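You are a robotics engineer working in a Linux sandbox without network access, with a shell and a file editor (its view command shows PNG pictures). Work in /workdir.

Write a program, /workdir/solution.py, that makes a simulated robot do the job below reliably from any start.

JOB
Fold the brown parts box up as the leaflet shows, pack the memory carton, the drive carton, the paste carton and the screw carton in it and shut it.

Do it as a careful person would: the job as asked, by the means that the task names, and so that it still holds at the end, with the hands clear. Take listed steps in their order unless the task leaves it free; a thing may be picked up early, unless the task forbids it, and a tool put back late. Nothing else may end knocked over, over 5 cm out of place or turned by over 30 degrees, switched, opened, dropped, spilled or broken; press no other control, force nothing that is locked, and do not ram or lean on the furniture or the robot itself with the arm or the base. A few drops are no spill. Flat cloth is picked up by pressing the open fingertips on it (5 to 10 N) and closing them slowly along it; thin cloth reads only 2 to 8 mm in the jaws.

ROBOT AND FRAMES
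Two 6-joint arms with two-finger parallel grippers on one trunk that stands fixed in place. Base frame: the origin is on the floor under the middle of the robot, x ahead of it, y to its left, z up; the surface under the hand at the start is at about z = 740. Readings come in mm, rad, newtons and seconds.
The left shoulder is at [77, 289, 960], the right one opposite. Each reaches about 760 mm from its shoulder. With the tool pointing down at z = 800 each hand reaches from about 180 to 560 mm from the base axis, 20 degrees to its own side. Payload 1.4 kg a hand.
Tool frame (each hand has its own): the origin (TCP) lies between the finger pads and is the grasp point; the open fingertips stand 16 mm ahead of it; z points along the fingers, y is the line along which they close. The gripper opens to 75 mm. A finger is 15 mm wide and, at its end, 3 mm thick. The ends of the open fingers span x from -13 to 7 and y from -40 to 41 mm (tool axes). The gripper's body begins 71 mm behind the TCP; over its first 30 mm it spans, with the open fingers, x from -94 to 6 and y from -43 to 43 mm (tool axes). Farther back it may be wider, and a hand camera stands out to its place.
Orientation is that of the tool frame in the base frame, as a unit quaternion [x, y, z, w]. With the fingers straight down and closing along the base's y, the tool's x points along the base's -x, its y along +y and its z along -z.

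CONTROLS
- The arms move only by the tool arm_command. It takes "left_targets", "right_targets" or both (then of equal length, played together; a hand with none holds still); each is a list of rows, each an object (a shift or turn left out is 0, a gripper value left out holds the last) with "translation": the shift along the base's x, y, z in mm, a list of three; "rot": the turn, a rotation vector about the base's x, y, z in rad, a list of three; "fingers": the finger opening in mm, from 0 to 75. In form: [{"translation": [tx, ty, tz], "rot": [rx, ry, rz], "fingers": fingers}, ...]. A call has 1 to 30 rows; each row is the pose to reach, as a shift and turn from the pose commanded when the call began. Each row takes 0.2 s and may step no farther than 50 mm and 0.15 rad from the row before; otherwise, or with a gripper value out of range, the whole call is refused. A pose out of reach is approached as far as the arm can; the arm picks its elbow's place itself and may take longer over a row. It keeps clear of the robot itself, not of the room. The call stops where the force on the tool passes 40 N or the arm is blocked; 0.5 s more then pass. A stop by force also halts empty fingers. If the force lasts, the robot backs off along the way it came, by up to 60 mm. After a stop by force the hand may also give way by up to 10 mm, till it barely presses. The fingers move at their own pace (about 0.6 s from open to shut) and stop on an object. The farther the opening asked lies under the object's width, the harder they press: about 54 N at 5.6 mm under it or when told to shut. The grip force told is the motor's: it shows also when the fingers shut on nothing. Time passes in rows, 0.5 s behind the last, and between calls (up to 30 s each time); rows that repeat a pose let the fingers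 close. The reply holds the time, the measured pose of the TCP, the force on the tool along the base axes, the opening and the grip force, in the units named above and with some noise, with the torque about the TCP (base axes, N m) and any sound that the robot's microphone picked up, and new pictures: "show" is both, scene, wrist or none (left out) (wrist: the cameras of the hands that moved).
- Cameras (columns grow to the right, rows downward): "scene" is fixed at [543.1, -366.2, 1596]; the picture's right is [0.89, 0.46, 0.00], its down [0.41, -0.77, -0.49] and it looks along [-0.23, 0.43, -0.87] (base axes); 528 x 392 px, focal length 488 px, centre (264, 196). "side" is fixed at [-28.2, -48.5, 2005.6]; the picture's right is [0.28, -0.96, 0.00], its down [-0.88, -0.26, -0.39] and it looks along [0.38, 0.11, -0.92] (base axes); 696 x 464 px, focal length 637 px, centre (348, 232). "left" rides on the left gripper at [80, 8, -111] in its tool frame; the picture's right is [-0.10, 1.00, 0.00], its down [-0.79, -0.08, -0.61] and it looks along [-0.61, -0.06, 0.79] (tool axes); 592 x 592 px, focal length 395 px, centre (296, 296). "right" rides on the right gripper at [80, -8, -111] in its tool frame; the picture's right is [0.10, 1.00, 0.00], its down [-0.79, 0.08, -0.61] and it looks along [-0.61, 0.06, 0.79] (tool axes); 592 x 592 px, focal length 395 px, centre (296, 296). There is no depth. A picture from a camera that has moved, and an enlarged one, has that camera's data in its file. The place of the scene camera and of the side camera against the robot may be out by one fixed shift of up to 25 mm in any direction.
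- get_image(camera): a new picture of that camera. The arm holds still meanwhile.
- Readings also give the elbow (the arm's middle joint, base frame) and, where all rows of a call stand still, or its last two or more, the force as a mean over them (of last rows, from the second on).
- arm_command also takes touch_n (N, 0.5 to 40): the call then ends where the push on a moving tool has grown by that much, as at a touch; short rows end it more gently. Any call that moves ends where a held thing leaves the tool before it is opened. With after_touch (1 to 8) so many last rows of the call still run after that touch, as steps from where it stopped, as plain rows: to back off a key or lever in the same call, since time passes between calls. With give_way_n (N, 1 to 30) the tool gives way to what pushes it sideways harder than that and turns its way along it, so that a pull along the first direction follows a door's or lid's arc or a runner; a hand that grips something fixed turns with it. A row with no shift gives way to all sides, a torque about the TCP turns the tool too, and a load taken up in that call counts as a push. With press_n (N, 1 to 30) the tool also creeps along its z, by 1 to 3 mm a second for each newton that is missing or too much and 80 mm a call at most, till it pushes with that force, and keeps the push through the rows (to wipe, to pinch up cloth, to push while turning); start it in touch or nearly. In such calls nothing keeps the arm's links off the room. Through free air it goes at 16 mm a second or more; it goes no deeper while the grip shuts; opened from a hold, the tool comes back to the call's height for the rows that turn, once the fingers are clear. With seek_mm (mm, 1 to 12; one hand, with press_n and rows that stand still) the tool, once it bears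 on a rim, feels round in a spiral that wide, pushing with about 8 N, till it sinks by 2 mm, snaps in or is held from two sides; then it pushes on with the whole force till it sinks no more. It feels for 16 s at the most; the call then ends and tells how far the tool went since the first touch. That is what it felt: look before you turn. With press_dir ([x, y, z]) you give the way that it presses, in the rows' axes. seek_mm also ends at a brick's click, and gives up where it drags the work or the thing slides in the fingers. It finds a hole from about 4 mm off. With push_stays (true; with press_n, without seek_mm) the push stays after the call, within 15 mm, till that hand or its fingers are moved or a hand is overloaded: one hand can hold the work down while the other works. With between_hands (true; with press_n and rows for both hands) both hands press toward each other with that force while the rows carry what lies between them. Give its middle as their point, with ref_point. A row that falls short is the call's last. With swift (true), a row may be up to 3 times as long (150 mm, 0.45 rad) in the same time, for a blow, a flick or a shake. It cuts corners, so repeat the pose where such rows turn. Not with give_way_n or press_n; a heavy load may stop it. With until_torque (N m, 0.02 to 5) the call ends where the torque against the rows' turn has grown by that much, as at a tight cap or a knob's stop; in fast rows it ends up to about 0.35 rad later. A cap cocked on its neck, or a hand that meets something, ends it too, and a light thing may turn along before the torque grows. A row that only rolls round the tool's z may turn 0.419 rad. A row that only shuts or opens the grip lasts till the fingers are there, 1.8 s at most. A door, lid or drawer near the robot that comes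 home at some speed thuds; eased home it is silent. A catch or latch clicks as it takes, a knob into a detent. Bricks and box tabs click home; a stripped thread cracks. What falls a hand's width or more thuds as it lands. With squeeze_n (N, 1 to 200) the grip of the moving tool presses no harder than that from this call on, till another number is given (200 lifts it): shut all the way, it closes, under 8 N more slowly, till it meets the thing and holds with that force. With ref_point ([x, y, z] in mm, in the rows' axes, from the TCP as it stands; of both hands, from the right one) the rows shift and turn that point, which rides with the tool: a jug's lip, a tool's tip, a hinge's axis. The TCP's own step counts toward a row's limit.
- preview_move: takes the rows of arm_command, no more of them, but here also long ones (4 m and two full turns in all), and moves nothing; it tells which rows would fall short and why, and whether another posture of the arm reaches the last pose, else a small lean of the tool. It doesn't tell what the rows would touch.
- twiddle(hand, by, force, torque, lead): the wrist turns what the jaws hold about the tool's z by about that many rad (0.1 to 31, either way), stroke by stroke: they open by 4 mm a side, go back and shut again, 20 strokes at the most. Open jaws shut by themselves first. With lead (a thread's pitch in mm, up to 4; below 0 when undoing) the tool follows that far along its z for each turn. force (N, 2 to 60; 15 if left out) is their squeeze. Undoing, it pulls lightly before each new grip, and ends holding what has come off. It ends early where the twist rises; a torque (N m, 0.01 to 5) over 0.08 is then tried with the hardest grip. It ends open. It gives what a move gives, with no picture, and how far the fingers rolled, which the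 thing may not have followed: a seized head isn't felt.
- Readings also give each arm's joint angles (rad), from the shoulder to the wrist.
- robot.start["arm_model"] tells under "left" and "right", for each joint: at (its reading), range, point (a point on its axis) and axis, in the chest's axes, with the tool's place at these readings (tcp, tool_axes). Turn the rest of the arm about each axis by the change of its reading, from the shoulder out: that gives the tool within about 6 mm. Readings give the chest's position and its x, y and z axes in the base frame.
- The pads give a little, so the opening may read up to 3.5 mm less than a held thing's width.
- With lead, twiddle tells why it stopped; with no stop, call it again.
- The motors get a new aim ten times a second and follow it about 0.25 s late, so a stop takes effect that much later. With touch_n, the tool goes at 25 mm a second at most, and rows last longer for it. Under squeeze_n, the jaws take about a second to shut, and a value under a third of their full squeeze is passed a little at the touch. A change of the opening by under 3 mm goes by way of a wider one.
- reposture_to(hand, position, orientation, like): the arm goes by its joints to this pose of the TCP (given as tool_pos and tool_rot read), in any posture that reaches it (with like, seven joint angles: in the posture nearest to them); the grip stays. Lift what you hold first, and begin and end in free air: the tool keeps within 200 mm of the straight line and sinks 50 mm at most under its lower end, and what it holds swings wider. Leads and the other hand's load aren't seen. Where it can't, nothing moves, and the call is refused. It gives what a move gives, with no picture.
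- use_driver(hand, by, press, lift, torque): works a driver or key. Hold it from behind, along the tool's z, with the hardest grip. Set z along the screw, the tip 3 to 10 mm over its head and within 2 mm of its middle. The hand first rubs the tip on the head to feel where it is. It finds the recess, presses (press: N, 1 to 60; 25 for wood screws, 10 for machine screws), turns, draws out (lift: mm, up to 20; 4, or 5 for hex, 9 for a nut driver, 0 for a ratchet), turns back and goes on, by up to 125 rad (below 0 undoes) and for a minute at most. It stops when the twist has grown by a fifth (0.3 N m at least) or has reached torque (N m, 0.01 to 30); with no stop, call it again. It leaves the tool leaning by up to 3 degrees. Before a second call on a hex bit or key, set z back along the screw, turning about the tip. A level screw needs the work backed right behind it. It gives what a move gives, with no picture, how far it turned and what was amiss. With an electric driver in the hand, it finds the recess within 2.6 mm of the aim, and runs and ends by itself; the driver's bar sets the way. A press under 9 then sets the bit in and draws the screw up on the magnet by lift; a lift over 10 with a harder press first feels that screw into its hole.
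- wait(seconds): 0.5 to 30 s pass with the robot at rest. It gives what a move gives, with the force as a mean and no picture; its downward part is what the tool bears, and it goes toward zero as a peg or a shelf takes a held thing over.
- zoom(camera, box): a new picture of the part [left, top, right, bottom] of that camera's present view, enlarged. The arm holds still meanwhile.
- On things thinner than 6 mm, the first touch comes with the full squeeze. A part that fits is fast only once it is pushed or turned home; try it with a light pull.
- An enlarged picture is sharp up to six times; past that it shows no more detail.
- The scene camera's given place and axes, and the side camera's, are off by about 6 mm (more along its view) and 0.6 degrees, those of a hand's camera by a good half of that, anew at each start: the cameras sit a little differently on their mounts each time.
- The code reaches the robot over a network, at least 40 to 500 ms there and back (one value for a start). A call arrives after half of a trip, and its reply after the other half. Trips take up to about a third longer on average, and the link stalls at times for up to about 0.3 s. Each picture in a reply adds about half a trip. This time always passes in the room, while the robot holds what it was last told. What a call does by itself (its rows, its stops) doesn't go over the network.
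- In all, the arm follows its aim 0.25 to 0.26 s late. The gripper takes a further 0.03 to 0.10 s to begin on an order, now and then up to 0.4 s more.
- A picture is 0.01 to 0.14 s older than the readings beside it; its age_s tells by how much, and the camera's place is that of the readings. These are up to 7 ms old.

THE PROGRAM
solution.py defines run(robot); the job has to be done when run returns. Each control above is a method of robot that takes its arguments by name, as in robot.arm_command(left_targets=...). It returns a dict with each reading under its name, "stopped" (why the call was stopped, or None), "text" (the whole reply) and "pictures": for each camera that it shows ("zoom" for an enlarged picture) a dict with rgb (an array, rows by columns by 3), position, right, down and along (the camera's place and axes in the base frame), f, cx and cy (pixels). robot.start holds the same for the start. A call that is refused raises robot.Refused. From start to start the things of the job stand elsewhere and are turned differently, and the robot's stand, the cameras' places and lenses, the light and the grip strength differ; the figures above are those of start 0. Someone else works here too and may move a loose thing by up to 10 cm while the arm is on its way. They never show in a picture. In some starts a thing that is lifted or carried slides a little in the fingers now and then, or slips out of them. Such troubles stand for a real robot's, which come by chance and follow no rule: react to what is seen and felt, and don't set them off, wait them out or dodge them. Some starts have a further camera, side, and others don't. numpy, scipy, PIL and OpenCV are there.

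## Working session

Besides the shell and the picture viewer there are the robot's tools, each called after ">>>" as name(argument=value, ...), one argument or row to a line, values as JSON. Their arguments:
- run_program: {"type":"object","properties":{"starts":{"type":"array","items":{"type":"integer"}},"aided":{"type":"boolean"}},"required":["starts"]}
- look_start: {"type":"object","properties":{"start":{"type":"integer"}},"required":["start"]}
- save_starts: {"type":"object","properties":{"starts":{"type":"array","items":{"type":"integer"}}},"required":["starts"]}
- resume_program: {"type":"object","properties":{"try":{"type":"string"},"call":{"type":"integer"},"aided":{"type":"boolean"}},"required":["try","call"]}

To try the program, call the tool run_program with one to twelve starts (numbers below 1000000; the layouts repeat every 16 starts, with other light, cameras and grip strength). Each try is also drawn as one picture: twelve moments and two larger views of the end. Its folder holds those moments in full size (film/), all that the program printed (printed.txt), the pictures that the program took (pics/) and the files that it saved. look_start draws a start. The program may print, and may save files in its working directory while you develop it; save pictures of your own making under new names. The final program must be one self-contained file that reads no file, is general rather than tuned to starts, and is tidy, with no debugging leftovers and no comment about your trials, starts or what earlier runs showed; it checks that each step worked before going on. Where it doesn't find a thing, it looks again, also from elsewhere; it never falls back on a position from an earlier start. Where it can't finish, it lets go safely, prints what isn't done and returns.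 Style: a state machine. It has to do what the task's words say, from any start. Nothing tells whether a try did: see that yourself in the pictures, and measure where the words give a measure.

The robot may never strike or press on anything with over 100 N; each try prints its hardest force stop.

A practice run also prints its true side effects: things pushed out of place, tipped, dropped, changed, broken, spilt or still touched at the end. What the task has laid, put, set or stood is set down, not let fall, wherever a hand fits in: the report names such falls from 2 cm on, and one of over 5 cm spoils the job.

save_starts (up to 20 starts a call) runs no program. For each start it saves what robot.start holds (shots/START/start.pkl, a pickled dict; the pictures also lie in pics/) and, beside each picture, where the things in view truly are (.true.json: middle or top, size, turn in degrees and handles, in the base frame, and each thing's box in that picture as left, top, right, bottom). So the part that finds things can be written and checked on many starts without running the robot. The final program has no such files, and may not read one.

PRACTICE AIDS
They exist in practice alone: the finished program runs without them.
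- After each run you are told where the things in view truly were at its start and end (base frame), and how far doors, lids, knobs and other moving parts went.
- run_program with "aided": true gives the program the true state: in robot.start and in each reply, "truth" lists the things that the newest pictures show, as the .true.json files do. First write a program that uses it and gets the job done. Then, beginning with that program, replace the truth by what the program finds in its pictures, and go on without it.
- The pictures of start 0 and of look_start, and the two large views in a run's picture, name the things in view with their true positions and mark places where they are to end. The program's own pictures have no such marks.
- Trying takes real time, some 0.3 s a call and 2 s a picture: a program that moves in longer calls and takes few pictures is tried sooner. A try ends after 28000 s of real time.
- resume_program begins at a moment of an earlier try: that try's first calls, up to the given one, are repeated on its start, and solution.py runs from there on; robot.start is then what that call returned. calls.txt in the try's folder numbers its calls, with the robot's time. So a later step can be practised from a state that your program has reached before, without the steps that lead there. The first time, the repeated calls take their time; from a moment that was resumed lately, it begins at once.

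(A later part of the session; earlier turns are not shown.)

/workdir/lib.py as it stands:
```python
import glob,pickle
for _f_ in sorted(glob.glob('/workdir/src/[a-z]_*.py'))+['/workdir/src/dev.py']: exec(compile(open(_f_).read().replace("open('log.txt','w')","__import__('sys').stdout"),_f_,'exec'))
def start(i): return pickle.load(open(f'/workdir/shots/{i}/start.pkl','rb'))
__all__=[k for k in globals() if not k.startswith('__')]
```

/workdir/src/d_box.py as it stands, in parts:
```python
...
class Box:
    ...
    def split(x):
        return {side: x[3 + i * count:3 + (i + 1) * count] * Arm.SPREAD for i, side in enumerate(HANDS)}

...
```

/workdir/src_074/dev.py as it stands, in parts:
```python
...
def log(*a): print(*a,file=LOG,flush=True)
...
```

```bash
cd /workdir && cat src/e_*.py src/dev.py exp/aid.py go.sh sum.sh seg.sh
```

```text
# ---------------------------------------------------------------- the box in pictures

def rims(spacing=7.0):
    """Points round every panel: (place, direction, outward normal, face normal), and the panel's number."""
    frames, owners = [], []
    for number, (_, _, _, outline) in enumerate(PANELS.values()):
        for a, b in zip(np.array(outline, float), np.roll(np.array(outline, float), -1, 0)):
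            count, along = round(np.linalg.norm(b - a) / spacing), unit(b - a)
            for share in (np.arange(count) + 0.5) / max(count, 1):
                frames.append([(*(a + share * (b - a)), CARD / 2, 1), (*along, 0, 0),
                               (along[1], -along[0], 0, 0), (0, 0, 1, 0)])
                owners.append(number)
    return np.array(frames).transpose(0, 2, 1), np.array(owners)


RIMS, RIM_OWNERS = rims()


def dot(a, b):
    return np.einsum("...i,...i->...", a, b)


def contours(panels, eye, left_out):
    """The edges of the folded box that show from a point, all in the box frame: points on them,
    points just beside them, and whether no other card lies behind them."""
    points, along, outward, face = (panels[RIM_OWNERS, :3] @ RIMS).transpose(2, 0, 1)
    aside = unit(np.cross(along, points - eye))
    aside *= np.sign(dot(aside, outward))[:, None]
    points = points + face * np.sign(dot(aside, face))[:, None] * CARD / 2
    beside = points + 2 * aside
    flat = (np.r_[[eye], beside] - panels[:, None, :3, 3]) @ panels[:, :3, :3]
    origin, target = flat[:, :1], flat[:, 1:]
    share = origin[..., 2] / (origin[..., 2] - target[..., 2] + 1e-9)
    met = panel_at(origin + share[..., None] * (target - origin)) == np.arange(len(panels))[:, None]
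    shown = ~(met & ((share < 1) | (np.abs(target[..., 2]) < 5))).any(0)
    shown &= np.array([name not in left_out for name in PANELS])[RIM_OWNERS]
    return points[shown], beside[shown], ~met.any(0)[shown]


class Edges:
    """How well lines in a picture pass for edges of card, at one degree of blur."""

    def __init__(self, view, blur):
        self.view, self.blur = view, blur
        layers = []
        for layer, gain in ((np.log(view.smooth.sum(2) + 30), 3.5), (view.brown.clip(-0.15, 0.25), 9.0)):
            layer = cv2.GaussianBlur(layer, (0, 0), blur) * (gain * math.hypot(blur, 1))
            layers += [cv2.Sobel(layer, cv2.CV_32F, 1, 0), cv2.Sobel(layer, cv2.CV_32F, 0, 1)]
        self.slopes = np.dstack(layers)

    def rate(self, points, beside, outer):
        """From -1 to 1 for each world point; 0 where it is out of sight. Outer ones show against the table."""
        view = self.view
        pixels = view.project(points)[0]
        across = unit(view.project(beside)[0] - pixels)
        slopes = view.sample(self.slopes, pixels)
        shade, colour = dot(slopes[..., :2], across), -dot(slopes[..., 2:], across)
        shade = shade ** 2 / (dot(slopes[..., :2], slopes[..., :2]) + 1)
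        colour = colour * np.abs(colour) / (dot(slopes[..., 2:], slopes[..., 2:]) + 6)
        inside = view.sample(view.brown, pixels - (2 + self.blur) * across)
        rating = np.where(outer, colour + 0.2 * shade - 0.25, 0.8 * shade - 0.25) - np.interp(inside, (0, 0.1), (0.4, 0))
        return rating * view.sample(view.clear, pixels, cv2.BORDER_CONSTANT)


def shapes(name):
    """The ways in which the creases of a panel may be bent."""
    if name == "front wall":
        return [{name: wall, "wall top": max(0.0, 0.5 * curl - 10), "inner wall": min(curl, 0.5 * curl + 10)}
                for wall in range(0, 91, 3) for curl in range(0, 181, 6) if curl < 40 + 2 * wall]
    if name == "back wall":
        return [{name: wall, "lid": lid} for wall in range(0, 91, 3) for lid in range(-3, 97, 3) if lid < 25 + wall]
    return [{name: angle} for angle in range(-50 if "ear" in name else 0, 131, 2)]


class BoxFit:
    """Fits the box's place and creases to some views. Each view may differ a little about the place."""

    def __init__(self, box, table, views):
        self.box, self.table, self.views = box, table, views
        self.coarse, self.fine = ([Edges(view, blur) for view in views] for blur in (2.5, 0.8))
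        self.places = [box.place.copy() for _ in views]
        self.angles = dict(box.angles)
        self.unknown = set()  # panels that are left out for now

    def outlines(self, angles):
        panels = np.array(list(panel_poses(angles).values()))
        outlines = []
        for view, place in zip(self.views, self.places):
            lying = on_table(*place)
            points, beside, outer = contours(panels, apply(inverse(lying), view.pose[:3, 3]), self.unknown)
            outlines.append((points, beside, outer & self.table.lies_behind(view, apply(lying, points))))
        return outlines

    @staticmethod
    def rate(edges, outline, places):
        """The ratings of an outline's points, for each of some places."""
        poses = np.array([on_table(*place)[:3].T for place in places])
        points, beside = (part @ poses[:, :3] + poses[:, 3:] for part in outline[:2])
        return edges.rate(points, beside, outline[2])

    def shift(self, reach, swing):
        """Try all places within a reach and a turn."""
        span = np.arange(-reach, reach + 1, 5)
        places = np.mean(self.places, 0) + block(span, span, np.arange(-swing, swing + 1, 2))
        outlines = [[part[outline[2]][::2] for part in outline] for outline in self.outlines(self.angles)]
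        scores = [sum(self.rate(edges, outline, some).sum(1) for edges, outline in zip(self.coarse, outlines))
                  for some in np.array_split(places, len(places) // 2000 + 1)]
        self.places = [places[np.concatenate(scores).argmax()]] * len(self.views)

    def settle(self):
        """Let each view find its own best place nearby."""
        middle = np.mean(self.places, 0)
        for index, outline in enumerate(self.outlines(self.angles)):
            for size in (1.6, 1.6, 0.8, 0.4, 0.2):
                places = self.places[index] + size * block((-1, 0, 1), (-1, 0, 1), (-0.4, 0, 0.4))
                strays = (((places - middle) * (1, 1, 3)) ** 2).sum(1)
                self.places[index] = places[(self.rate(self.fine[index], outline, places).sum(1) - strays / 3).argmax()]

    def bend(self, changes, maps):
        """Take the best of some changes of the creases. What doesn't show is taken to be as expected."""
        def score(angles):
            surprise = np.interp([abs(angle - self.box.angles[name]) for name, angle in angles.items()],
                                 (0, 12, 90), (0, 2.4, 7)).sum()
            return sum(self.rate(edges, outline, [place]).sum()
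                       for edges, outline, place in zip(maps, self.outlines(angles), self.places)) - surprise

        self.angles = max(({**self.angles, **change} for change in [{}] + changes), key=score)

    def polish(self, steps):
        self.settle()
        follower = {"front wall": "inner wall", "wall top": "inner wall", "back wall": "lid"}
        for name in filter(self.box.loose.__contains__, PANELS):
            changes = [{name: self.angles[name] + sign * step} for step in steps for sign in (-1, 1)]
            if follower.get(name) in self.box.loose:
                total = self.angles[name] + self.angles[follower[name]]
                changes += [{**change, follower[name]: total - change[name] - (change[name] - self.angles[name]) / 2}
                            for change in changes]
            self.bend([change for change in changes if min(change.values()) > -2 or "ear" in name], self.fine)

    def agreement(self):
        """For each view, the sum of the outline's ratings and how many of its points are in sight."""
        ratings = [self.rate(edges, outline, [place])[0][outline[2]]
                   for edges, outline, place in zip(self.fine, self.outlines(self.angles), self.places)]
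        return np.array([(rating.sum(), np.count_nonzero(rating)) for rating in ratings])

    @property
    def quality(self):
        total, count = self.agreement().sum(0)
        return total / max(count, 40)

    @property
    def place(self):
        return np.average(self.places, 0, self.agreement()[:, 0].clip(1e-3) ** 2)

    def still_holds(self, index, view):
        """Whether a later view from the same camera shows the edges that one of the views showed."""
        outline, place = self.outlines(self.angles)[index], self.places[index]
        before, now = (self.rate(edges, outline, [place])[0] for edges in (self.fine[index], Edges(view, 0.8)))
        telling = (before > 0.3) & (now != 0)
        return telling.sum() < 20 or now[telling].mean() > 0.55 * before[telling].mean()

    def run(self, worked, reach=20, swing=8):
        """Fit afresh after some panels were worked on."""
        self.unknown = {other for name in worked for other in borne_by(name)}
        self.shift(reach, swing)
        self.settle()
        self.unknown = set()
        for name in worked:
            self.box.loose.update(shapes(name)[0])
            self.bend(shapes(name), self.coarse if name.endswith("wall") else self.fine)
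        self.polish((2, 4, 6, 9, 12))
        self.polish((1, 2, 4))
        return self


# ---- development helpers
import pickle, base64, traceback, time
from scipy.optimize import nnls
np.set_printoptions(precision=1, suppress=True, linewidth=200)
LOG=open('log.txt','w')
def log(*a): print(*a,file=LOG,flush=True)
SHORT={'left side':'LS','right side':'RS','left front ear':'LF','right front ear':'RF','left back ear':'LB','right back ear':'RB','front wall':'FW','wall top':'WT','inner wall':'IW','back wall':'BW','lid':'LID','lid flap':'FL','left lid wing':'LW','right lid wing':'RW'}
def _cyl(a,b,r):
    z=unit(b-a);x=unit(np.cross(z,[.3,.5,.8]));y=np.cross(z,x);t=np.arange(10)*36
    c=r*(cosd(t)[:,None]*x+sind(t)[:,None]*y); return np.r_[a+c,b+c]
def _solids(a,q,w):
    P,T=a.skeleton(q); g=gripper_solids(w); n=vec(math.sin(q[0]),math.cos(q[0]),0); d=unit(P[3]-P[2]); x5=-np.cross(n,d); p5=P[3]+39.5*x5
    return {'f1':apply(T,np.concatenate(g[:4])),'f2':apply(T,np.concatenate(g[4:8])),'body':apply(T,g[9]),
     'mot':_cyl(apply(T,(-44.5,0,-82)),apply(T,(-44.5,0,-190)),29),'j5':_cyl(p5-5*x5,p5+55*x5,32),'j4':_cyl(P[2]-35*n,P[2]+35*n,31),
     'br':np.r_[_cyl(p5-5*x5,p5+20*x5,30),_cyl(P[2]-30*n,P[2]+30*n,25)],'fore':_cyl(P[1],P[2],36),'cam':_cyl(apply(T,(-15,0,-112)),apply(T,(95,0,-118)),12)}
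def _dist(A,B):
    M=np.r_[np.c_[A.T,-B.T],[np.r_[np.ones(len(A)),np.zeros(len(B))]*1e4],[np.r_[np.zeros(len(A)),np.ones(len(B))]*1e4]]; c=A.mean(0); M[:3,:len(A)]-=c[:,None]; M[:3,len(A):]+=c[:,None]
    return nnls(M,vec(0,0,0,1e4,1e4))[1]
def _gap(SA,SB):
    c=sorted((np.linalg.norm(A[:,None]-B[None],axis=2).min()-(100 if 'fore' in (a,b) else 0),a,b) for a,A in SA.items() for b,B in SB.items())[:24]
    return min((round(_dist(SA[a],SB[b])),a,b) for _,a,b in c)
def _felt(a,cmd,rd):
    q=a.joints(rd); w=1/vec(1,1.2,1,.1,.1,.05)
    return np.linalg.lstsq(a.slopes(q,FINGERTIPS).T/1000*w[:,None],(a.joints(cmd)-q)*a.STIFFNESS*w*vec(1,1,1,1,1,1),rcond=None)[0]
def _i(v): return '('+','.join(f'{x:.0f}' for x in v)+')'
def _f(v): return '('+','.join(f'{x:.1f}' for x in v)+')'
class Spy:
    def __init__(s,robot): s.r=robot; s.start=robot.start; s.Refused=robot.Refused; s.n=0; s.clock=0; s.truth={}; s.rig=None; s.box=None; s.quiet=False; s.fresh=set()
    def __getattr__(s,name):
        def call(**kw):
            r=getattr(s.r,name)(**kw); s.n+=1; s.last=r; s.clock=r.get('clock',s.clock)
            if name=='arm_command':
                for h in HANDS:
                    if h+'_targets' in kw and s.rig and not s.quiet:
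                        a=s.rig.arms[h]; w=kw[h+'_targets'][-1]; c=pose(a.commanded[:3,3]+w['translation'],from_rotvec(w['rot'])@a.commanded[:3,:3])
                        rd=pose(r[h+'_tool_pos'],Rotation.from_quat(r[h+'_tool_rot']).as_matrix())
                        t=apply(a.true_pose(a.joints(rd)),(0,0,TIP))
                        if s.box: t=apply(inverse(s.box()),t)
                        log(f" #{s.n} {r['clock']:.0f}s {h[0]} tip{_f(t)} lag{_i(rd[:3,3]-c[:3,3])} F{_i(r[h+'_force'])} g{r[h+'_grip_width']}/{r[h+'_grip_force']:.0f} dz{a.true_pose(a.joints(rd))[2,1]*r[h+'_grip_width']:.1f}")
                for l in r['text'].split('\n'):
                    if not l.startswith(('clock','left_','right_','chest','left joints','right joints','hardest','stops so')): log(f'   !#{s.n}',l[:170])
            if r.get('pictures') and r.get('truth'):
                for t in r['truth']: s.truth[t['name'].replace('brown parts box ','')]=t; s.fresh.add(t['name'].replace('brown parts box ',''))
                now={t['name'][16:]:t['now'] for t in r['truth'] if 'now' in t}
                if not s.quiet: log(f' #{s.n} T',*[f"{v}={now[k]:.0f}" for k,v in SHORT.items() if abs(now.get(k,0))>1.5],*[_i(t['centre']+[t['yaw'],t['tilt']]) for t in r['truth'] if t['name']=='brown parts box'])
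            return r
        return call
    def peek(s,cam,c,P,size):
        d=np.asarray(P,float)-c['position']; z=d@c['along']
        x=c['cx']+c['f']*(d@c['right'])/z; y=c['cy']+c['f']*(d@c['down'])/z; w=size*c['f']/z/2; hh=w*c['cy']/c['cx']
        r=s.zoom(camera=cam,box=[max(0,int(x-w)),max(0,int(y-hh)),int(min(2*c['cx'],x+w)),int(min(2*c['cy'],y+hh))])
        cv2.imwrite(f'p{s.n:03d}.jpg',r['pictures']['zoom']['rgb'][...,::-1]); return r
def save_state(job,spy):
    import zlib
    seen={}
    def plain(o):
        if o is spy: return ('spy',)
        if type(o).__name__ in globals() and hasattr(o,'__dict__'):
            if id(o) in seen: return ('ref',id(o))
            seen[id(o)]=1; return ('obj',type(o).__name__,id(o),{k:None if k in('fit','mishaps') else plain(v) for k,v in o.__dict__.items() if not callable(v)})
        return {k:plain(v) for k,v in o.items()} if isinstance(o,dict) else [plain(v) for v in o] if isinstance(o,list) else o
    open(f'state_{spy.n}.pkl','wb').write(zlib.compress(pickle.dumps((plain(job),spy.n,spy.truth))))
def load_state(spy):
    import zlib
    made={}
    def build(o):
        if isinstance(o,tuple) and o and isinstance(o[0],str):
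            if o[0]=='spy': return spy
            if o[0]=='ref': return made[o[1]]
            if o[0]=='obj':
                x=made[o[2]]=object.__new__(globals()[o[1]]); x.__dict__.update({k:build(v) for k,v in o[3].items()}); return x
        return {k:build(v) for k,v in o.items()} if isinstance(o,dict) else [build(v) for v in o] if isinstance(o,list) else o
    d,spy.n,spy.truth=pickle.loads(zlib.decompress(base64.b64decode(STATE))); job=build(d); spy.rig=job.rig; job.mishaps=Trouble,spy.Refused
    return job
def keep(spy,tag,views,**more):
    D=[dict(jpg=cv2.imencode('.jpg',v.rgb,[1,96,cv2.IMWRITE_JPEG_SAMPLING_FACTOR,cv2.IMWRITE_JPEG_SAMPLING_FACTOR_444])[1],clear=cv2.imencode('.png',v.clear)[1],pose=v.pose,f=v.f,centre=v.centre,side=v.side) for v in views]
    pickle.dump(dict(views=D,truth=dict(spy.truth),fresh=set(spy.fresh),**more),open(f'd_{spy.n:04d}_{tag}.pkl','wb'))
def true_box(spy):
    t=spy.truth; b=t['brown parts box']
    a=[np.array(x['axis']) for k,x in t.items() if k in spy.fresh and k in('front wall','back wall','lid','wall top','lid flap','inner wall')]
    return vec(*b['centre'][:2],heading(a[0]*np.sign(a[0][0])) if a else b['yaw']),{k:t[k]['now'] for k in SHORT if k in t}
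def show(ang): return ' '.join(f'{v}={ang[k]:.0f}' for k,v in SHORT.items() if abs(ang.get(k,0))>2)
def run(robot):
    cv2.setNumThreads(1)
    spy=Spy(robot); spy.quiet=True; aided='truth' in robot.start
    if STATE: j=load_state(spy)
    else: j=Job(spy); spy.rig=j.rig; j.off=np.zeros(3)
    spy.box=lambda:j.box.pose
    real_look=Eyes.look
    def look(e,worked=()):
        for h in HANDS[::-1]: e.retire(h)
        spy.fresh=set(); spy.quiet=True; before=(e.box.place.copy(),dict(e.box.angles))
        if aided and worked: e.rig.scene_view(apply(e.box.pose,(70,100 if j.current>15 else 30,0)),230)
        t0=time.process_time(); real_look(e,worked); more=''; p=ang=None
        if aided:
            p,ang=true_box(spy)
            if j.current in(0,3): j.off=turn(Z,-p[2])@(e.box.place-p); log('off',j.off,*[a.errors for a in e.rig.arms.values()],*[six_of(f) for f in e.fixes.values()])
            p=p+turn(Z,p[2])@j.off; d=e.box.place-p
            more=' '.join([f"{SHORT[k]}~{v:.0f}" for k,v in ang.items() if k in spy.fresh and abs(e.box.angles[k]-v)>(2 if k in worked else 4.5)]+['@~'+_i(d)]*int(abs(d).max()>2.5))
        keep(spy,'box',e.fit.views,before=before,place=p,angles=ang,goal=j.goal,worked=worked,edge=j.table.edge,found=(e.box.place.copy(),dict(e.box.angles)))
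        log(f"#{spy.n} {spy.clock:.0f}s",j.goal,'->',e.box.place,show(e.box.angles),f'q{e.fit.quality:.2f} t{time.process_time()-t0:.0f}',more)
    Eyes.look=look
    real_find=Carton.find
    def find(c,views,centre,reach):
        r=real_find(c,views,centre,reach); t=spy.truth.get(c.name)
        if len(views)==1 or c is j.cartons[-1]: keep(spy,'carton' if len(views)==1 else 'table',views,name=c.name,centre=centre,reach=reach,place=j.box.place.copy(),angles=dict(j.box.angles))
        log(f' c#{spy.n}',c.name[:5],_i(c.place) if r else None,_i(c.size) if c.size[2]>21 else '',*(['true',_i(t['centre']+[t['yaw'],t['tilt']])] if t else [])); return r
    Carton.find=find
    for k in('transfer','drag'):
        def f(P,c,g,goal,k=k,real=getattr(Packer,k)):
            t=P.resting(goal)@g.pose; log(f" c#{spy.n} {k} {c.name[:5]} to {_i(goal)} y{heading(-t[:3,0]):.0f} l{np.degrees(np.arccos(-t[2,2])):.0f}"); real(P,c,g,goal)
        setattr(Packer,k,f)
    real_feel=Packer.feel
    def feel(P,t,h): r=real_feel(P,t,h); log(f' c felt {r:.1f}'); return r
    Packer.feel=feel
    mv=Rig.move
    def peek(h):
        if PEEK and PEEK in j.goal: cam='side' if 'side' in j.cams else 'scene'; spy.peek(cam,j.cams[cam],.7*apply(j.rig.arms[h].actual,FINGERTIPS)+.3*j.box.pose[:3,3],200)
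    def move(r,ways,step=35.,**k):
        mv(r,ways,step,**k); spy.h=list(ways)[-1]
        if step<20 and __import__('sys')._getframe(1).f_code.co_name not in('holding','lift','slide'): peek(spy.h)
    Rig.move=move
    if not STATE: j.cams={k:{a:b for a,b in v.items() if a!='rgb'} for k,v in robot.start['pictures'].items()}
    att=Job.attempt
    def attempt(s,state):
        if STOP and STOP in state.goal: raise StopIteration
        s.goal=state.goal; spy.quiet=s.current in(0,3); r=att(s,state); save_state(s,spy)
        if s.current==0: log(' c edge',s.table.edge,'bench',s.box.bench)
        return r
    Job.attempt=attempt
    globals()['print']=lambda *a,**k: __import__('builtins').print(*a,file=LOG,flush=True)
    try:
        if STATE: j.eyes.look()
        j.run()
    except StopIteration: pass
    except Exception: log(traceback.format_exc())
    log('mem',__import__('resource').getrusage(0).ru_maxrss//1000,'cpu',time.process_time())
#!/bin/bash
# [STOP=goal] [PEEK=goal] go.sh [runPrefix stateN]
cd /workdir; (echo "STOP='$STOP'; PEEK='$PEEK'"; cat exp/aid.py) > exp/x.py; ./build.sh exp/x.py ${1:+$(ls runs/$1*/state_$2.pkl)}
#!/bin/bash
# compact summary of a batch: sum.sh 069 [from call]
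cd /workdir; python3 - $@ <<'P'
import sys,glob,re
first=int(sys.argv[2]) if len(sys.argv)>2 else 0
for r in sorted(glob.glob(f'runs/{sys.argv[1]}*/log.txt')):
    print('==',r.split('/')[1],end=' '); old={}; t=0; n=0; last=''; Q=[]
    for l in open(r):
        m=re.match(r'#(\d+) (\d+)s (.*) -> \[(.*?)\] (.*)',l)
        if m:
            n=int(m[1]); a=dict(x.split('=') for x in m[5].split() if '=' in x); p=[float(x) for x in m[4].split()]; tr=dict(x.split('~') for x in m[5].split() if '~' in x)
            ch=[f'{k}{a.get(k,0)}'+(f'~{tr[k]}' if k in tr else '') for k in {**a,**old,**tr} if k not in'p@t' and (abs(int(a.get(k,0))-int(old.get(k,0)))>3 or k in tr and abs(int(tr[k])-int(old.get('t',{}).get(k,999)))>2)]
            if max(abs(x-y)*w for x,y,w in zip(p,old.get('p',(0,0,0)),(1,1,2)))>4: ch.append('@%.0f,%.0f,%.0f'%tuple(p))
            if '@' in tr: ch.append('~'+tr['@'])
            old=dict(a,p=p,t=tr); t=m[2]; Q+=re.findall(r' q(\S+)',l)
            if n>=first: print(f"{m[1]}{m[3][:2]}:{','.join(ch)}",end=' ')
        elif n>=first and (l.startswith(('While','Not done','The box','   !','mem')) or 'Error' in l):
            s=re.sub('While trying to .*?:','W:',l.strip())[:80 if l[0]!='N' else 40]
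            if s[-30:]!=last: print('['+s+']',end=' ')
            last=s[-30:]
    print(t,'s q',min(Q,default=0),max(Q,default=0))
P
#!/bin/bash
awk -v a=$2 -v b=$3 '{n=$1; gsub(/[#!]/,"",n); if(n+0>=a&&n+0<=b) print}' /workdir/runs/$1/log.txt | cut -c1-150
```

```bash
cd /workdir && cat dryp.py dry.py; df -h . | tail -1; ls runs | tail -30
```

```text
"""dry run of clearing and packing with a synthetic table: seed 0 = true layouts, other seeds = random cartons"""
from dry import *
from lib import _i,_f
L=pickle.load(open('layouts.pkl','rb')); EDGE={5:300,7:300,15:300,3:350,6:350,11:350}
TRAY={5:-230,7:-180,8:-230,9:-180,10:-180,11:-280}
def one(i,seed=0,pic=False):
    rng=np.random.default_rng(seed*100+i); ims=[]
    m=Mock(); m.worst={}; m.start=start(4); j=Job(m); m.rig=j.rig; T=L[i]; b=T['brown parts box']; j.box.place=vec(*b['centre'][:2],b['yaw']); tb=j.table; tb.edge=e=EDGE.get(i,250)
    for h,a in j.rig.arms.items(): a.errors=ERR[i][h] if i in ERR and not seed else list(ERR.values())[(i+seed)%len(ERR)][h]
    x,y=np.meshgrid(tb.XS,tb.YS); ty=T['yellow tray']['centre'][1] if 'yellow tray' in T else TRAY[i]
    bare=(x<e+500)&~((abs(x-e-105)<52)&(y<ty+50))&~((abs(x-e-215)<28)&(abs(y-ty+5)<28))&~((x>max(e+305,j.box.place[0]+150))&(y>j.box.place[1]-165))&~((x>e+345)&(y<ty+20))&(y>-340); tb.measure(bare.astype(np.uint8))
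    flat=apply(j.box.pose,j.box.cloud()); KD=cKDTree(flat[:,:2]); P=j.packer
    def free(c,p,gap):
        F=c.footprints([p])[0]
        return P.obstacles(c)(F).min()>gap and (j.box.locked and not j.box.has(p) or not j.box.locked and KD.query(F[:,:2])[0].min()>4) and np.hypot(*p[:2])<720 and -270<p[1]<80
    for c in j.cartons:
        p=vec(*T[c.name]['centre'][:2],T[c.name]['yaw'])
        while seed:
            p=rng.uniform((e+50,-270,-180),(e+400,80,180))
            if free(c,p,17) and (seed<10 or ty+45<p[1]<j.box.place[1]-180 and np.hypot(p[0]-77,p[1]+289)<660): break
        c.place=p
    while seed>=10:
        c=j.cartons[rng.integers(4)]; p=c.place+level(rng.uniform(0,360))*rng.uniform(40,100)+Z*rng.normal()*20
        if free(c,p,6): c.place=p; break
    def draw():
        im=cv2.resize(np.dstack([(tb.distances[...,0]>0)*np.uint8(120)]*3),None,fx=2,fy=2)
        for C,col in [(apply(j.box.pose,q),(60,130,170)) for q in j.box.corners().values()]+[(c.corners(c.pose),k) for c,k in zip(j.cartons,((0,255,0),(255,90,0),(0,100,255),(255,255,255))) if c.place is not None]: cv2.fillConvexPoly(im,cv2.convexHull((2*tb.cells(C)).astype(np.int32)),col)
        ims.append(np.ascontiguousarray(im.transpose(1,0,2)[::-1,::-1][40:330,70:]))
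    j.eyes.find_blank=lambda:0; j.eyes.calibrate=lambda n,**k:0; j.rig.hand_view=lambda s:type("V",(),dict(pose=np.eye(4)))(); j.eyes.survey=lambda *p:0; j.packer.feel=lambda t,h:(Packer.feel(j.packer,t,h),-3)[1]; j.survey(); o=[]; t0=time.time()
    def find(c,v,centre,*r): c.place=np.array(centre); return True
    Carton.find=find
    for k in ('transfer','drag'):
        def f(c,g,goal,k=k):
            t=P.resting(goal)@g.pose; draw()
            o.append(f"{k[0]}.{c.name[:3]}{_i(goal) if not j.box.has(goal) else ''}"); m.held=g.across; getattr(Packer,k)(P,c,g,goal)
        setattr(P,k,f)
    try:
        j.eyes.retire('right'); j.eyes.retire('left')
        for n in range(12):
            if P.blocking(): P.clear(); j.eyes.retire('right')
        assert not P.blocking(),'blocked'
        o.append('|'); j.box.bench[1]=50; j.box.place=j.box.bench+(0,-3,0); j.box.angles.update({k:90 for k in j.box.angles}|{'back wall':46,'lid':17,'lid flap':58}); j.box.lock()
        for c in j.cartons: c.former=[]
        for c in j.cartons:
            for n in range(9):
                if not c.is_packed(): P.pack(c); j.eyes.retire('right')
            assert c.is_packed(),'stuck'
    except Exception as x: o.append(f'!!! {x} {[(q.name,q.lineno) for q in traceback.extract_tb(x.__traceback__) if "src" in q.filename]}')
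    if pic: draw(); return ims
    return i,int(j.box.bench[0]),f'{time.time()-t0:.0f}s',*o
if __name__=='__main__':
    A=eval(sys.argv[1])
    if isinstance(A[0],tuple):
        from ds import grid
        grid(sum([one(i,s,True)[:8] for s,i in A],[]),8,200)
    else:
        N=[]
        for s in A:
            for i in range(16):
                r=one(i,s); N.append(len(r)-4)
                if s==0 or '!!!' in r[-1] or len(r)>15: print(s,*[re.sub(r'\([-0-9,]*\)','',str(x)) for x in r],flush=True)
        print(np.bincount(N))
"""dry run of the folding moves on a kinematic mock: reach errors and small arm gaps"""
from lib import *
import sys,traceback,os
GAPS=int(os.environ.get('GAPS',0)); ERR=pickle.load(open('errors.pkl','rb'))
class Mock:
    Refused=Exception; rig=None; n=0; tag=''; worst={}
    def reply(s,**kw):
        r={'clock':0,'stopped':None,'text':'clock'}; s.n+=1; s.sq=kw.get('squeeze_n',getattr(s,'sq',0))
        P={h:[(pose(a.commanded[:3,3]+t['translation'],from_rotvec(t['rot'])@a.commanded[:3,:3]),t['fingers']) for t in kw.get(h+'_targets',[])] or [(a.commanded,a.opening)] for h,a in s.rig.arms.items()}
        n=max(map(len,P.values())); W=s.worst.setdefault(s.tag,[(999,),9,999,0])
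        for k in (list(range(0,n,2))+[n-1])*GAPS:
            S=[]
            for h,a in s.rig.arms.items():
                p,w=P[h][min(k,len(P[h])-1)]; S.append(_solids(a,a.joints(p),w)); W[1]=min(W[1],round(a.room(a.true_pose(a.joints(p))),3)); W[2]=min(W[2],round(min(v[:,2].min() for q,v in S[-1].items() if q[0]!='f')-740))
            W[0]=min(W[0],_gap(*S))
        W[3]+=n
        for h in HANDS:
            c,w=P[h][-1]; r.update({h+'_tool_pos':c[:3,3],h+'_tool_rot':Rotation.from_matrix(c[:3,:3]).as_quat(),h+'_force':[0,0,0],h+'_grip_width':w+(10 if kw.get('squeeze_n')==14 else s.held if s.sq==25 else 0),h+'_grip_force':0,h+'_joint angles':[0]*7})
        return r
    arm_command=zoom=wait=get_image=reply
def go(place,seed):
    m=Mock(); m.worst={}; m.start=start(4); rig=m.rig=Rig(m); box=Box(); eyes=Eyes(rig,box,None,[]); eyes.confirm_box=lambda s:0; f=Folder(rig,box,eyes); box.place=vec(*place)
    if seed is not None:
        for h,a in rig.arms.items(): a.errors=ERR[seed][h]
    def do(tag,act,**ang):
        m.tag=tag
        try: act(); eyes.retire('right'); eyes.retire('left')
        except Trouble as e: print(place,seed,tag,str(e)[-16:],[x.lineno for x in traceback.extract_tb(e.__traceback__) if 'fold' in x.filename]); eyes.retire('right'); eyes.retire('left')
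        box.angles.update({k.replace('_',' '):v for k,v in ang.items()})
    do('start',lambda:0); box.place=vec(504,292,-20); box.bench=vec(*place); do('slide',f.bring_to_bench); do('turn',f.bring_to_bench); box.place=vec(*place[:2],20); do('turn2',f.bring_to_bench); box.place=vec(*place)
    for n in ('wall top','left side','right side'): do('pry '+n,lambda:f.pry(n),**{n:10})
    for n in ('left side','right side'): do(n,lambda:f.raise_panel(n),**{n:80})
    for n in ('left back ear','right back ear','left front ear','right front ear'): do(n,lambda:f.fold_ear(n),**{n:90})
    do('FW',f.raise_front_wall,front_wall=27); do('roll',f.roll_front_wall,front_wall=90,wall_top=81,inner_wall=98)
    do('carry',lambda:f.carry((place[0],50,0)))
    for n in ('left lid wing','right lid wing','lid flap'): do('pry '+n,lambda:f.pry(n),**{n:10})
    for n in ('left lid wing','right lid wing','lid flap'): do(n,lambda:f.raise_panel(n),**{n:58 if 'flap' in n else 96})
    do('lift',f.raise_back_wall,back_wall=28); do('BW',f.raise_back_wall); do('BW2',f.crease_back_wall); do('shut',f.shut); do('press',f.shut)
    if GAPS: print(place,seed,'calls',m.n,'rows',sum(w[3] for w in m.worst.values()))
    for t,w in m.worst.items():
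        if w[0][0]<42 or w[1]<0.03: print('   ',t,w[0],'room',w[1],'low',w[2])
if __name__=='__main__':
    for p,s in eval(sys.argv[1]) if len(sys.argv)>1 else (((395,160,0),0),((435,160,0),0)): go(p,s)
/dev/vda        252G  6.9G   75G   9% /
072_start35
072_start37
072_start38
072_start39
072_start41
072_start42
072_start46
073_start49
073_start51
073_start54
073_start55
073_start57
073_start58
073_start62
074_start64
074_start65
074_start66
074_start67
074_start70
074_start73
074_start78
075_start84
075_start85
075_start87
075_start88
075_start90
075_start91
075_start92
075_start93
075_start95
```

```bash
cd /workdir && ./seg.sh 075_start85 290 335; echo; for r in 075_start84 075_start87 075_start88; do grep -n "roll in" runs/$r/log.txt | cut -c1-200; done
```

```text
 #290 545s r tip(4.5,-79.1,92.0) lag(-1,-6,-3) F(-4,-8,1) g56.2/0 dz5.4
 #292 552s r tip(3.1,-150.5,49.2) lag(-1,-1,-2) F(6,5,-3) g55.9/0 dz5.5
 #293 555s r tip(116.7,-58.5,39.4) lag(-0,-0,1) F(-9,-4,2) g0.0/10 dz0.0
 #294 559s r tip(118.5,-57.0,40.7) lag(1,1,3) F(-7,-3,2) g0.0/10 dz0.0
 #295 565s r tip(-111.6,-50.0,40.6) lag(-1,-0,3) F(0,1,2) g0.0/10 dz-0.0
 #296 568s r tip(-110.8,-51.8,37.3) lag(-0,-2,-1) F(2,5,-1) g0.0/10 dz-0.0
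 #297 572s r tip(-114.7,-263.3,241.8) lag(1,-0,-1) F(2,1,2) g0.0/11 dz-0.0
 #298 574s l tip(1.0,50.6,17.3) lag(1,-1,-1) F(4,-1,-4) g0.0/40 dz-0.0
 #299 576s l tip(-117.3,99.3,235.6) lag(2,-1,-2) F(4,0,2) g0.0/40 dz-0.0
#303 576s raise the front wall -> [432.4 153.8   0.5] LS=89 RS=90 LF=93 RF=94 LB=90 RB=92 FW=27 IW=10 q0.47 t4 IW~6
 #304 584s l tip(-2.0,53.1,79.7) lag(-2,1,-1) F(-4,-1,1) g0.0/40 dz-0.0
 #305 T LS=88 RS=87 LF=88 RF=91 LB=90 RB=93 FW=28 (431,158,741,0,0)
 #306 586s l tip(1.8,53.6,10.7) lag(2,2,2) F(-1,-1,3) g0.0/40 dz-0.0
 #307 588s l tip(-0.1,55.8,1.2) lag(11,-16,14) F(0,-0,24) g0.0/40 dz-0.0
 #308 591s r tip(-0.0,-205.1,29.7) lag(-3,-1,3) F(-0,-1,3) g50.2/0 dz0.3
 #309 597s r tip(1.2,-66.5,30.2) lag(11,15,9) F(-3,-1,4) g50.4/1 dz0.2
 #310 600s r tip(0.0,-59.4,16.6) lag(2,-0,6) F(-2,-1,2) g27.1/2 dz0.2
   !#310 stopped in row 9 (right hand): the held thing left the tool; the commanded pose is now the measured one
 #311 601s l tip(1.7,51.1,5.5) lag(13,-20,18) F(0,0,0) g0.0/40 dz0.0
 #311 601s r tip(0.2,-59.6,17.5) lag(2,-1,7) F(2,1,1) g27.4/2 dz0.1
   !#311 stopped in row 1 (right hand): the held thing left the tool; the commanded pose is now the measured one
 #312 603s l tip(-0.8,53.2,1.1) lag(10,-18,14) F(-1,-0,23) g0.0/40 dz0.0
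 #312 603s r tip(0.3,-60.4,14.4) lag(2,-1,4) F(3,5,6) g23.8/10 dz0.1
 #313 604s r tip(0.6,-61.6,14.5) lag(-0,-3,1) F(1,0,5) g21.1/21 dz0.2
 #314 605s r tip(0.5,-62.4,14.2) lag(-0,-2,1) F(-2,-2,4) g19.4/24 dz0.3
 #315 607s r tip(0.6,-62.5,14.3) lag(-0,-1,1) F(-2,-2,4) g19.2/23 dz0.3
 #316 608s r tip(0.7,-64.0,14.7) lag(-0,-1,2) F(3,4,5) g16.8/22 dz0.4
 #317 609s r tip(0.2,-63.7,14.6) lag(-1,-1,2) F(-4,-6,4) g16.3/23 dz0.3
 #318 611s r tip(0.2,-63.8,14.6) lag(-1,-1,2) F(-3,-5,5) g15.8/22 dz0.3
 #319 612s r tip(1.3,-61.6,23.1) lag(1,6,-1) F(4,6,-3) g26.2/1 dz0.8
 #320 614s r tip(0.8,-66.2,24.4) lag(1,2,1) F(-4,-5,-0) g15.8/12 dz0.2
 #321 618s r tip(-4.1,-69.6,12.9) lag(25,18,23) F(-2,-1,23) g16.3/14 dz0.0
 #322 620s r tip(2.7,-66.0,18.3) lag(3,2,2) F(1,2,2) g26.2/0 dz0.3
 #323 624s r tip(-114.8,-264.7,239.9) lag(2,-2,-3) F(2,2,2) g0.0/38 dz-0.0
 #325 626s l tip(-0.4,50.1,14.6) lag(-0,-2,-3) F(-0,1,-3) g0.0/40 dz-0.0
 #326 629s l tip(-119.8,98.1,235.0) lag(0,-2,-2) F(3,-0,1) g0.0/40 dz-0.0
#331 630s roll in the inner wall -> [433.1 153.8   0.7] LS=88 RS=90 LF=93 RF=96 LB=91 RB=92 FW=53 WT=51 IW=60 q0.49 t3 WT~56 IW~55
 #332 638s l tip(-2.5,53.2,86.0) lag(-3,1,1) F(-5,-1,1) g0.0/40 dz0.0
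 #333 T LS=88 RS=87 LF=89 RF=88 LB=90 RB=93 FW=52 IW=55 (432,157,741,1,0)
 #334 639s l tip(-0.4,50.8,14.0) lag(-0,-1,5) F(1,-0,2) g0.0/40 dz0.0
 #335 641s l tip(-3.1,54.2,1.4) lag(8,-17,14) F(1,0,22) g0.0/40 dz-0.0

190:#305 540s roll in the inner wall -> [390.3 157.2   2. ] LS=89 RS=89 LF=104 RF=80 LB=92 RB=89 FW=87 WT=46 IW=91 q0.56 t3 LF~90 WT~80 IW~99
270:#376 690s roll in the inner wall -> [434.8 158.7  -2.5] LS=88 RS=90 LF=80 RF=87 LB=89 RB=90 FW=90 WT=53 IW=80 q0.55 t3 LF~90 WT~80
245:#357 639s roll in the inner wall -> [393.4 155.4   1.7] LS=89 RS=90 LF=82 RF=84 LB=91 RB=88 FW=89 WT=65 IW=70 q0.52 t3 LF~90 WT~80 IW~99
```

```bash
cd /workdir && cat > rolls.py <<'E'
import glob,re,sys
for r in sorted(glob.glob(f'runs/{sys.argv[1]}*/log.txt')):
    L=open(r).read().split('\n'); idx=[i for i,l in enumerate(L) if re.match(r'#\d+ \d+s roll in',l)]
    for e in idx[:int(sys.argv[2]) if len(sys.argv)>2 else 1]:
        b=max(i for i in range(e) if re.match(r'#\d+ \d+s',L[i]))
        a=dict(x.split('=') for x in L[b].split() if '=' in x); tr=[x for x in L[b].split() if '~' in x]
        o=[]
        for l in L[b+1:e]:
            m=re.match(r' #(\d+) \d+s r tip\((.*?)\) lag\((.*?)\) F\((.*?)\) g(\S+)/(\d+)',l)
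            if m and float(m[2].split(',')[2])<60: o.append(f"{m[5]}"+(f"({','.join(str(round(float(x))) for x in m[2].split(',')[1:])})" if float(m[5])>22 and len(o)<4 else ''))
            elif '!#' in l: o.append('!'+('click'*l.count('click') or 'slip'*('left the' in l) or l[-20:]))
        print(r[5:16],*[f"{k}{a.get(k,0)}" for k in 'LS RS LF RF FW WT IW'.split()],*tr,'|',*o[1:12])
E
python3 rolls.py '07[345]'
```

```text
073_start51 LS88 RS88 LF91 RF96 FW21 WT5 IW25 FW~29 IW~5 | 49.8(-66,30) 24.8(-60,15) 22.1(-61,16) 20.2 15.3 13.0 8.8 8.8 25.8 9.0 9.2
073_start54 LS88 RS89 LF87 RF96 FW21 WT0 IW25 IW~7 | 50.2(-66,29) 24.4(-58,14) 22.0 20.2 15.8 13.2 9.0 8.6 25.7 13.4 14.1
073_start55 LS87 RS90 LF95 RF97 FW24 WT0 IW22 IW~8 | 50.5(-66,30) 24.8(-60,15) 21.4 18.8 15.8 !slip 13.2 10.2 8.9 8.9 25.7
073_start57 LS88 RS88 LF93 RF93 FW21 WT9 IW19 IW~6 | 50.0(-67,32) 25.2(-60,21) !slip 24.5 21.8 19.0 14.3 11.2 8.8 8.5 26.5
073_start62 LS88 RS89 LF91 RF97 FW18 WT7 IW30 IW~7 | 49.8(-66,30) 23.3(-60,17) 21.8 19.7 17.8 10.3 8.8 8.8 25.8 9.0 9.2
074_start64 LS88 RS88 LF92 RF88 FW28 WT6 IW3 LF~87 | 50.5(-66,32) 23.2(-59,16) 20.8 16.8 14.0 12.8 !slip 9.8 !clickclick 9.0 9.0
074_start65 LS88 RS88 LF93 RF91 FW27 WT6 IW9 LF~88 | 50.2(-65,30) 24.6(-60,15) 21.9 18.9 14.3 11.9 8.9 8.4 26.5 8.9 9.5
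074_start66 LS89 RS89 LF92 RF90 FW29 WT0 IW8 | 50.6(-67,30) 25.1(-60,16) 22.2(-61,16) 19.2 15.0 12.0 9.1 8.6 25.6 9.1 9.2
074_start67 LS87 RS92 LF91 RF95 FW18 WT11 IW24 FW~28 WT~5 IW~7 | 49.9(-66,30) 24.2(-60,16) 21.4 17.8 15.2 22.6 !slip 10.3 9.0 9.0 26.0
074_start70 LS87 RS90 LF89 RF96 FW24 WT0 IW22 IW~5 | 49.8(-66,29) 24.6(-60,16) 21.8 19.3 16.2 9.7 !clickclick !slip 9.7 8.8 8.8
074_start73 LS87 RS89 LF92 RF95 FW21 WT5 IW22 IW~5 | 50.1(-66,32) 27.4(-59,21) !slip 23.9 21.1 19.4 14.7 10.9 9.0 8.5 26.4
074_start78 LS88 RS88 LF90 RF93 FW28 WT4 IW9 | 50.0(-65,30) 23.1(-60,18) 21.9 19.6 16.0 8.8 !slip 10.2 8.8 8.8 25.8
075_start84 LS88 RS89 LF95 RF93 FW28 WT5 IW4 | 50.2(-66,31) 26.8(-61,21) !slip 23.2 22.1 17.8 13.8 10.9 9.0 8.5 26.6
075_start85 LS89 RS90 LF93 RF94 FW27 WT0 IW10 IW~6 | 50.4(-66,30) 27.1(-59,17) !slip 27.4 !slip 23.8 21.1 19.4 19.2 16.8 16.3
075_start87 LS87 RS90 LF93 RF93 FW28 WT4 IW6 | 50.7(-66,29) 24.6(-60,15) 21.8 18.5 15.4 12.6 9.0 8.4 26.6 9.0 9.0
075_start88 LS88 RS88 LF94 RF92 FW21 WT11 IW16 LF~88 WT~5 IW~5 | 50.3(-65,29) 24.2(-60,17) 20.7 17.9 13.3 !slip 13.3 23.4 !slip 10.5 8.6
075_start90 LS90 RS88 LF92 RF91 FW29 WT5 IW3 LS~88 | 50.4(-66,31) 24.1(-60,16) 21.6 19.5 14.9 12.4 8.6 8.6 25.6 9.0 9.0
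075_start91 LS88 RS89 LF91 RF90 FW21 WT3 IW25 IW~8 | 50.1(-66,30) 23.9(-60,16) 21.9 19.3 17.0 13.3 !slip 10.3 9.2 8.5 25.5
075_start92 LS88 RS88 LF95 RF96 FW23 WT5 IW19 LF~90 IW~8 | 50.7(-66,30) 24.3(-59,15) 19.7 16.5 !slip 15.5 12.9 11.6 !slip 9.9 8.8
075_start93 LS87 RS87 LF93 RF90 FW28 WT5 IW6 LF~88 | 50.2(-66,29) 27.3(-59,22) !slip 23.4 20.8 17.9 16.6 !slip 13.0 12.2 !slip
075_start95 LS88 RS89 LF91 RF92 FW24 WT0 IW22 IW~8 | 50.2(-65,30) 24.2(-60,15) 21.9 18.4 15.8 9.8 !clickclick !slip 9.8 8.8 8.8
```

```bash
cd /workdir && grep -n '!#' runs/075_start85/log.txt | cut -c1-120 | head -8; grep ' r tip' runs/075_start85/log.txt | grep ' g0.0/' | awk '{print $1,$7}' | tr '\n' ' ' | cut -c1-900; echo; for s in 84 87 88 90 91 92 93 95; do echo $s $(grep ' r tip' runs/075_start$s/log.txt | grep ' g0.0/' | awk '{split($7,a,"/"); print a[2]}' | sort -n | uniq -c | tr '\n' ' '); done
```

```text
200:   !#310 stopped in row 9 (right hand): the held thing left the tool; the commanded pose is now the measured one
203:   !#311 stopped in row 1 (right hand): the held thing left the tool; the commanded pose is now the measured one
227:   !#338 stopped in row 9 (right hand): the force on the tool passed its limit at 45 N (the readings are from after 
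241:   !#355 stopped in row 9 (right hand): the force on the tool passed its limit at 44 N (the readings are from after 
255:   !#372 stopped in row 8 (right hand): the force on the tool passed its limit at 40 N (the readings are from after 
#53 g0.0/16 #54 g0.0/17 #55 g0.0/17 #59 g0.0/16 #61 g0.0/16 #63 g0.0/16 #65 g0.0/17 #67 g0.0/16 #69 g0.0/16 #88 g0.0/16 #89 g0.0/16 #90 g0.0/16 #91 g0.0/16 #92 g0.0/16 #93 g0.0/16 #95 g0.0/16 #182 g0.0/16 #184 g0.0/15 #185 g0.0/16 #194 g0.0/16 #195 g0.0/16 #200 g0.0/16 #202 g0.0/16 #203 g0.0/16 #212 g0.0/16 #213 g0.0/16 #218 g0.0/16 #220 g0.0/16 #221 g0.0/16 #228 g0.0/16 #229 g0.0/16 #234 g0.0/16 #236 g0.0/16 #237 g0.0/15 #244 g0.0/16 #245 g0.0/16 #254 g0.0/16 #255 g0.0/16 #256 g0.0/16 #258 g0.0/16 #259 g0.0/16 #270 g0.0/16 #271 g0.0/16 #272 g0.0/15 #274 g0.0/16 #275 g0.0/16 #293 g0.0/10 #294 g0.0/10 #295 g0.0/10 #296 g0.0/10 #297 g0.0/11 #323 g0.0/38 #341 g0.0/36 #358 g0.0/39 #376 g0.0/35 

84 2 26 31 40 74 41 2 42
87 13 26 1 27 18 35 13 36 16 37 1 38 4 39 47 40 2 41
88 15 30 1 31 1 41 1 42 4 43 14 44 59 45 25 46
90 5 27 11 28 2 29 2 35 2 37 2 38 8 39 86 40 8 41
91 12 28 2 29 1 36 24 37 6 38 4 39 12 40 56 41 1 42
92 2 28 6 29 14 30 40 36 2 37 3 38 31 39 1 40 40 44 17 45
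93 7 22 1 23 24 35 6 36 5 38 53 39 15 40
95 5 29 9 30 2 44 9 45 81 46
```

```bash
cd /workdir && grep -n '^ c\|While' runs/075_start85/log.txt | cut -c1-120 | head -20; ./seg.sh 075_start87 362 372 | cut -c1-90; grep -n -i "squeeze" runs/075_start85/calls.txt | cut -c1-170 | head -20; sed -n 1,3p runs/075_start85/calls.txt | cut -c1-200
```

```text
1: c#41 memor (661,-133,142)  true (658,-131,749,-38,0)
2: c#41 drive (452,-115,174)  true (455,-109,749,174,0)
3: c#41 paste (393,-34,144)  true (392,-31,750,144,0)
4: c#41 screw (555,-119,128)  true (551,-116,750,126,0)
7: c edge 300.0 bench [436. 150.   0.]
8: c#45 transfer paste to (371,-70,0) y-0 l10
11: c#47 paste (392,-32,146)  true (392,-31,750,144,0)
16: c felt -0.8
19:While trying to clear room for folding: the fingers missed the paste carton
33: c#68 memor (661,-132,142)  true (658,-131,749,-38,0)
34: c#68 drive (452,-114,174)  true (455,-109,749,174,0)
35: c#68 paste (361,-123,146)  true (359,-120,750,146,0)
36: c#68 screw (554,-119,126)  true (551,-116,750,126,0)
228:While trying to roll in the inner wall: a move of the right hand was cut short
242:While trying to roll in the inner wall: a move of the right hand was cut short
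256:While trying to roll in the inner wall: a move of the right hand was cut short
 #362 668s r tip(-0.5,-63.4,16.1) lag(-1,-2,3) F(1,1,6) g15.4/20 dz0.3
 #363 669s r tip(-0.8,-64.7,16.0) lag(-2,-2,3) F(-0,-2,5) g12.6/21 dz0.2
 #364 670s r tip(-0.2,-66.9,15.9) lag(-1,-4,3) F(-4,-7,4) g9.0/15 dz0.0
 #365 672s r tip(0.2,-67.2,15.8) lag(-1,-4,3) F(-4,-7,5) g8.4/53 dz0.0
 #366 674s r tip(-0.1,-67.6,22.4) lag(-0,0,-2) F(6,8,-3) g26.6/0 dz0.1
 #367 676s r tip(0.5,-67.5,24.7) lag(1,0,1) F(4,6,2) g9.0/25 dz0.0
 #368 681s r tip(-4.3,-71.5,15.3) lag(23,16,26) F(-2,-3,26) g9.0/26 dz-0.2
   !#368 heard: click, click
 #369 682s r tip(0.7,-69.7,17.2) lag(1,-2,1) F(-2,-3,2) g25.8/0 dz-0.0
 #370 686s r tip(-101.9,-275.1,244.3) lag(1,-0,2) F(2,2,2) g0.0/40 dz-0.0
 #371 688s l tip(0.4,50.5,17.7) lag(0,-1,-0) F(-1,-0,-2) g0.0/40 dz-0.0
 #372 690s l tip(-123.4,87.5,237.6) lag(3,-0,0) F(2,1,2) g0.0/40 dz0.0
1 3.9 s arm_command
2 6.4 s arm_command
3 6.6 s get_image
```

```bash
cd /workdir; for s in 84 87 88 90 91 92 93 95; do echo "== $s"; grep -E "^#.*(crease the back|pack the drive)" runs/075_start$s/log.txt | sed 's/LS=.*LB=/LB=/; s/FW=.*BW=/BW=/' | cut -c1-150 | (head -1; tail -1); grep -E " T .*LB" runs/075_start$s/log.txt | tail -12 | head -1 | cut -c1-140; done
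```

```text
== 84
#459 842s crease the back wall -> [394.5  56.3  -2.3] LB=88 RB=90 BW=47 LID=20 FL=60 LW=96 RW=99 q0.50 t2 
 #461 T LB=91 BW=47 LID=20 FL=56 LW=97 RW=98 (396,49,741,-2,0)
== 87
#543 1040s crease the back wall -> [435.4  51.8  -2. ] LB=89 RB=92 BW=46 LID=24 FL=63 LW=95 RW=99 q0.51 t3 FL~57 @~(-1,3,0)
 #403 T LS=89 LF=90 LB=91 RB=91 WT=81 (434,53,742,-1,0)
== 88
#511 949s crease the back wall -> [394.4  52.9   0.2] LB=90 RB=90 BW=45 LID=24 FL=55 LW=96 RW=97 q0.46 t4 
 #413 T LS=89 RS=89 LB=91 RB=91 WT=80 FL=14 LW=12 RW=8 (394,51,742,1,0)
== 90
#545 990s crease the back wall -> [398.5  53.   -2.1] LB=88 RB=91 BW=45 LID=24 FL=61 LW=96 RW=96 q0.44 t4 FL~56 @~(-0,3,0)
 #433 T LF=90 LB=91 RB=91 WT=80 LW=14 RW=12 (396,52,742,0,0)
== 91
#475 906s crease the back wall -> [435.5  48.4  -0.7] LB=88 RB=91 BW=46 LID=22 FL=56 LW=96 RW=100 q0.46 t4 
 #363 T LF=90 LB=89 RB=92 FW=90 WT=80 LW=12 RW=11 (435,55,742,0,0)
== 92
#510 1020s crease the back wall -> [395.8  49.9  -3. ] LB=90 RB=91 BW=48 LID=21 FL=57 LW=96 RW=99 q0.52 t3 @~(-1,3,-0)
 #430 T LS=89 RS=89 LB=90 RB=91 WT=80 FL=12 LW=98 RW=11 (395,50,742,0,0)
== 93
#477 858s crease the back wall -> [401.6  59.   -2.9] LB=89 RB=91 BW=47 LID=20 FL=59 LW=97 RW=98 q0.48 t2 
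 #523 T LS=89 LF=90 LB=90 FW=90 WT=81 IW=98 LID=20 FL=55 LW=97 RW=98 (403,56,741,-3,0)
== 95
#468 991s crease the back wall -> [434.4  52.3  -1.4] LB=88 RB=92 BW=45 LID=24 FL=63 LW=97 RW=99 q0.56 t3 BW~47
 #355 T LF=90 LB=91 RB=92 FW=90 WT=81 LW=14 RW=8 (431,55,742,0,0)
```

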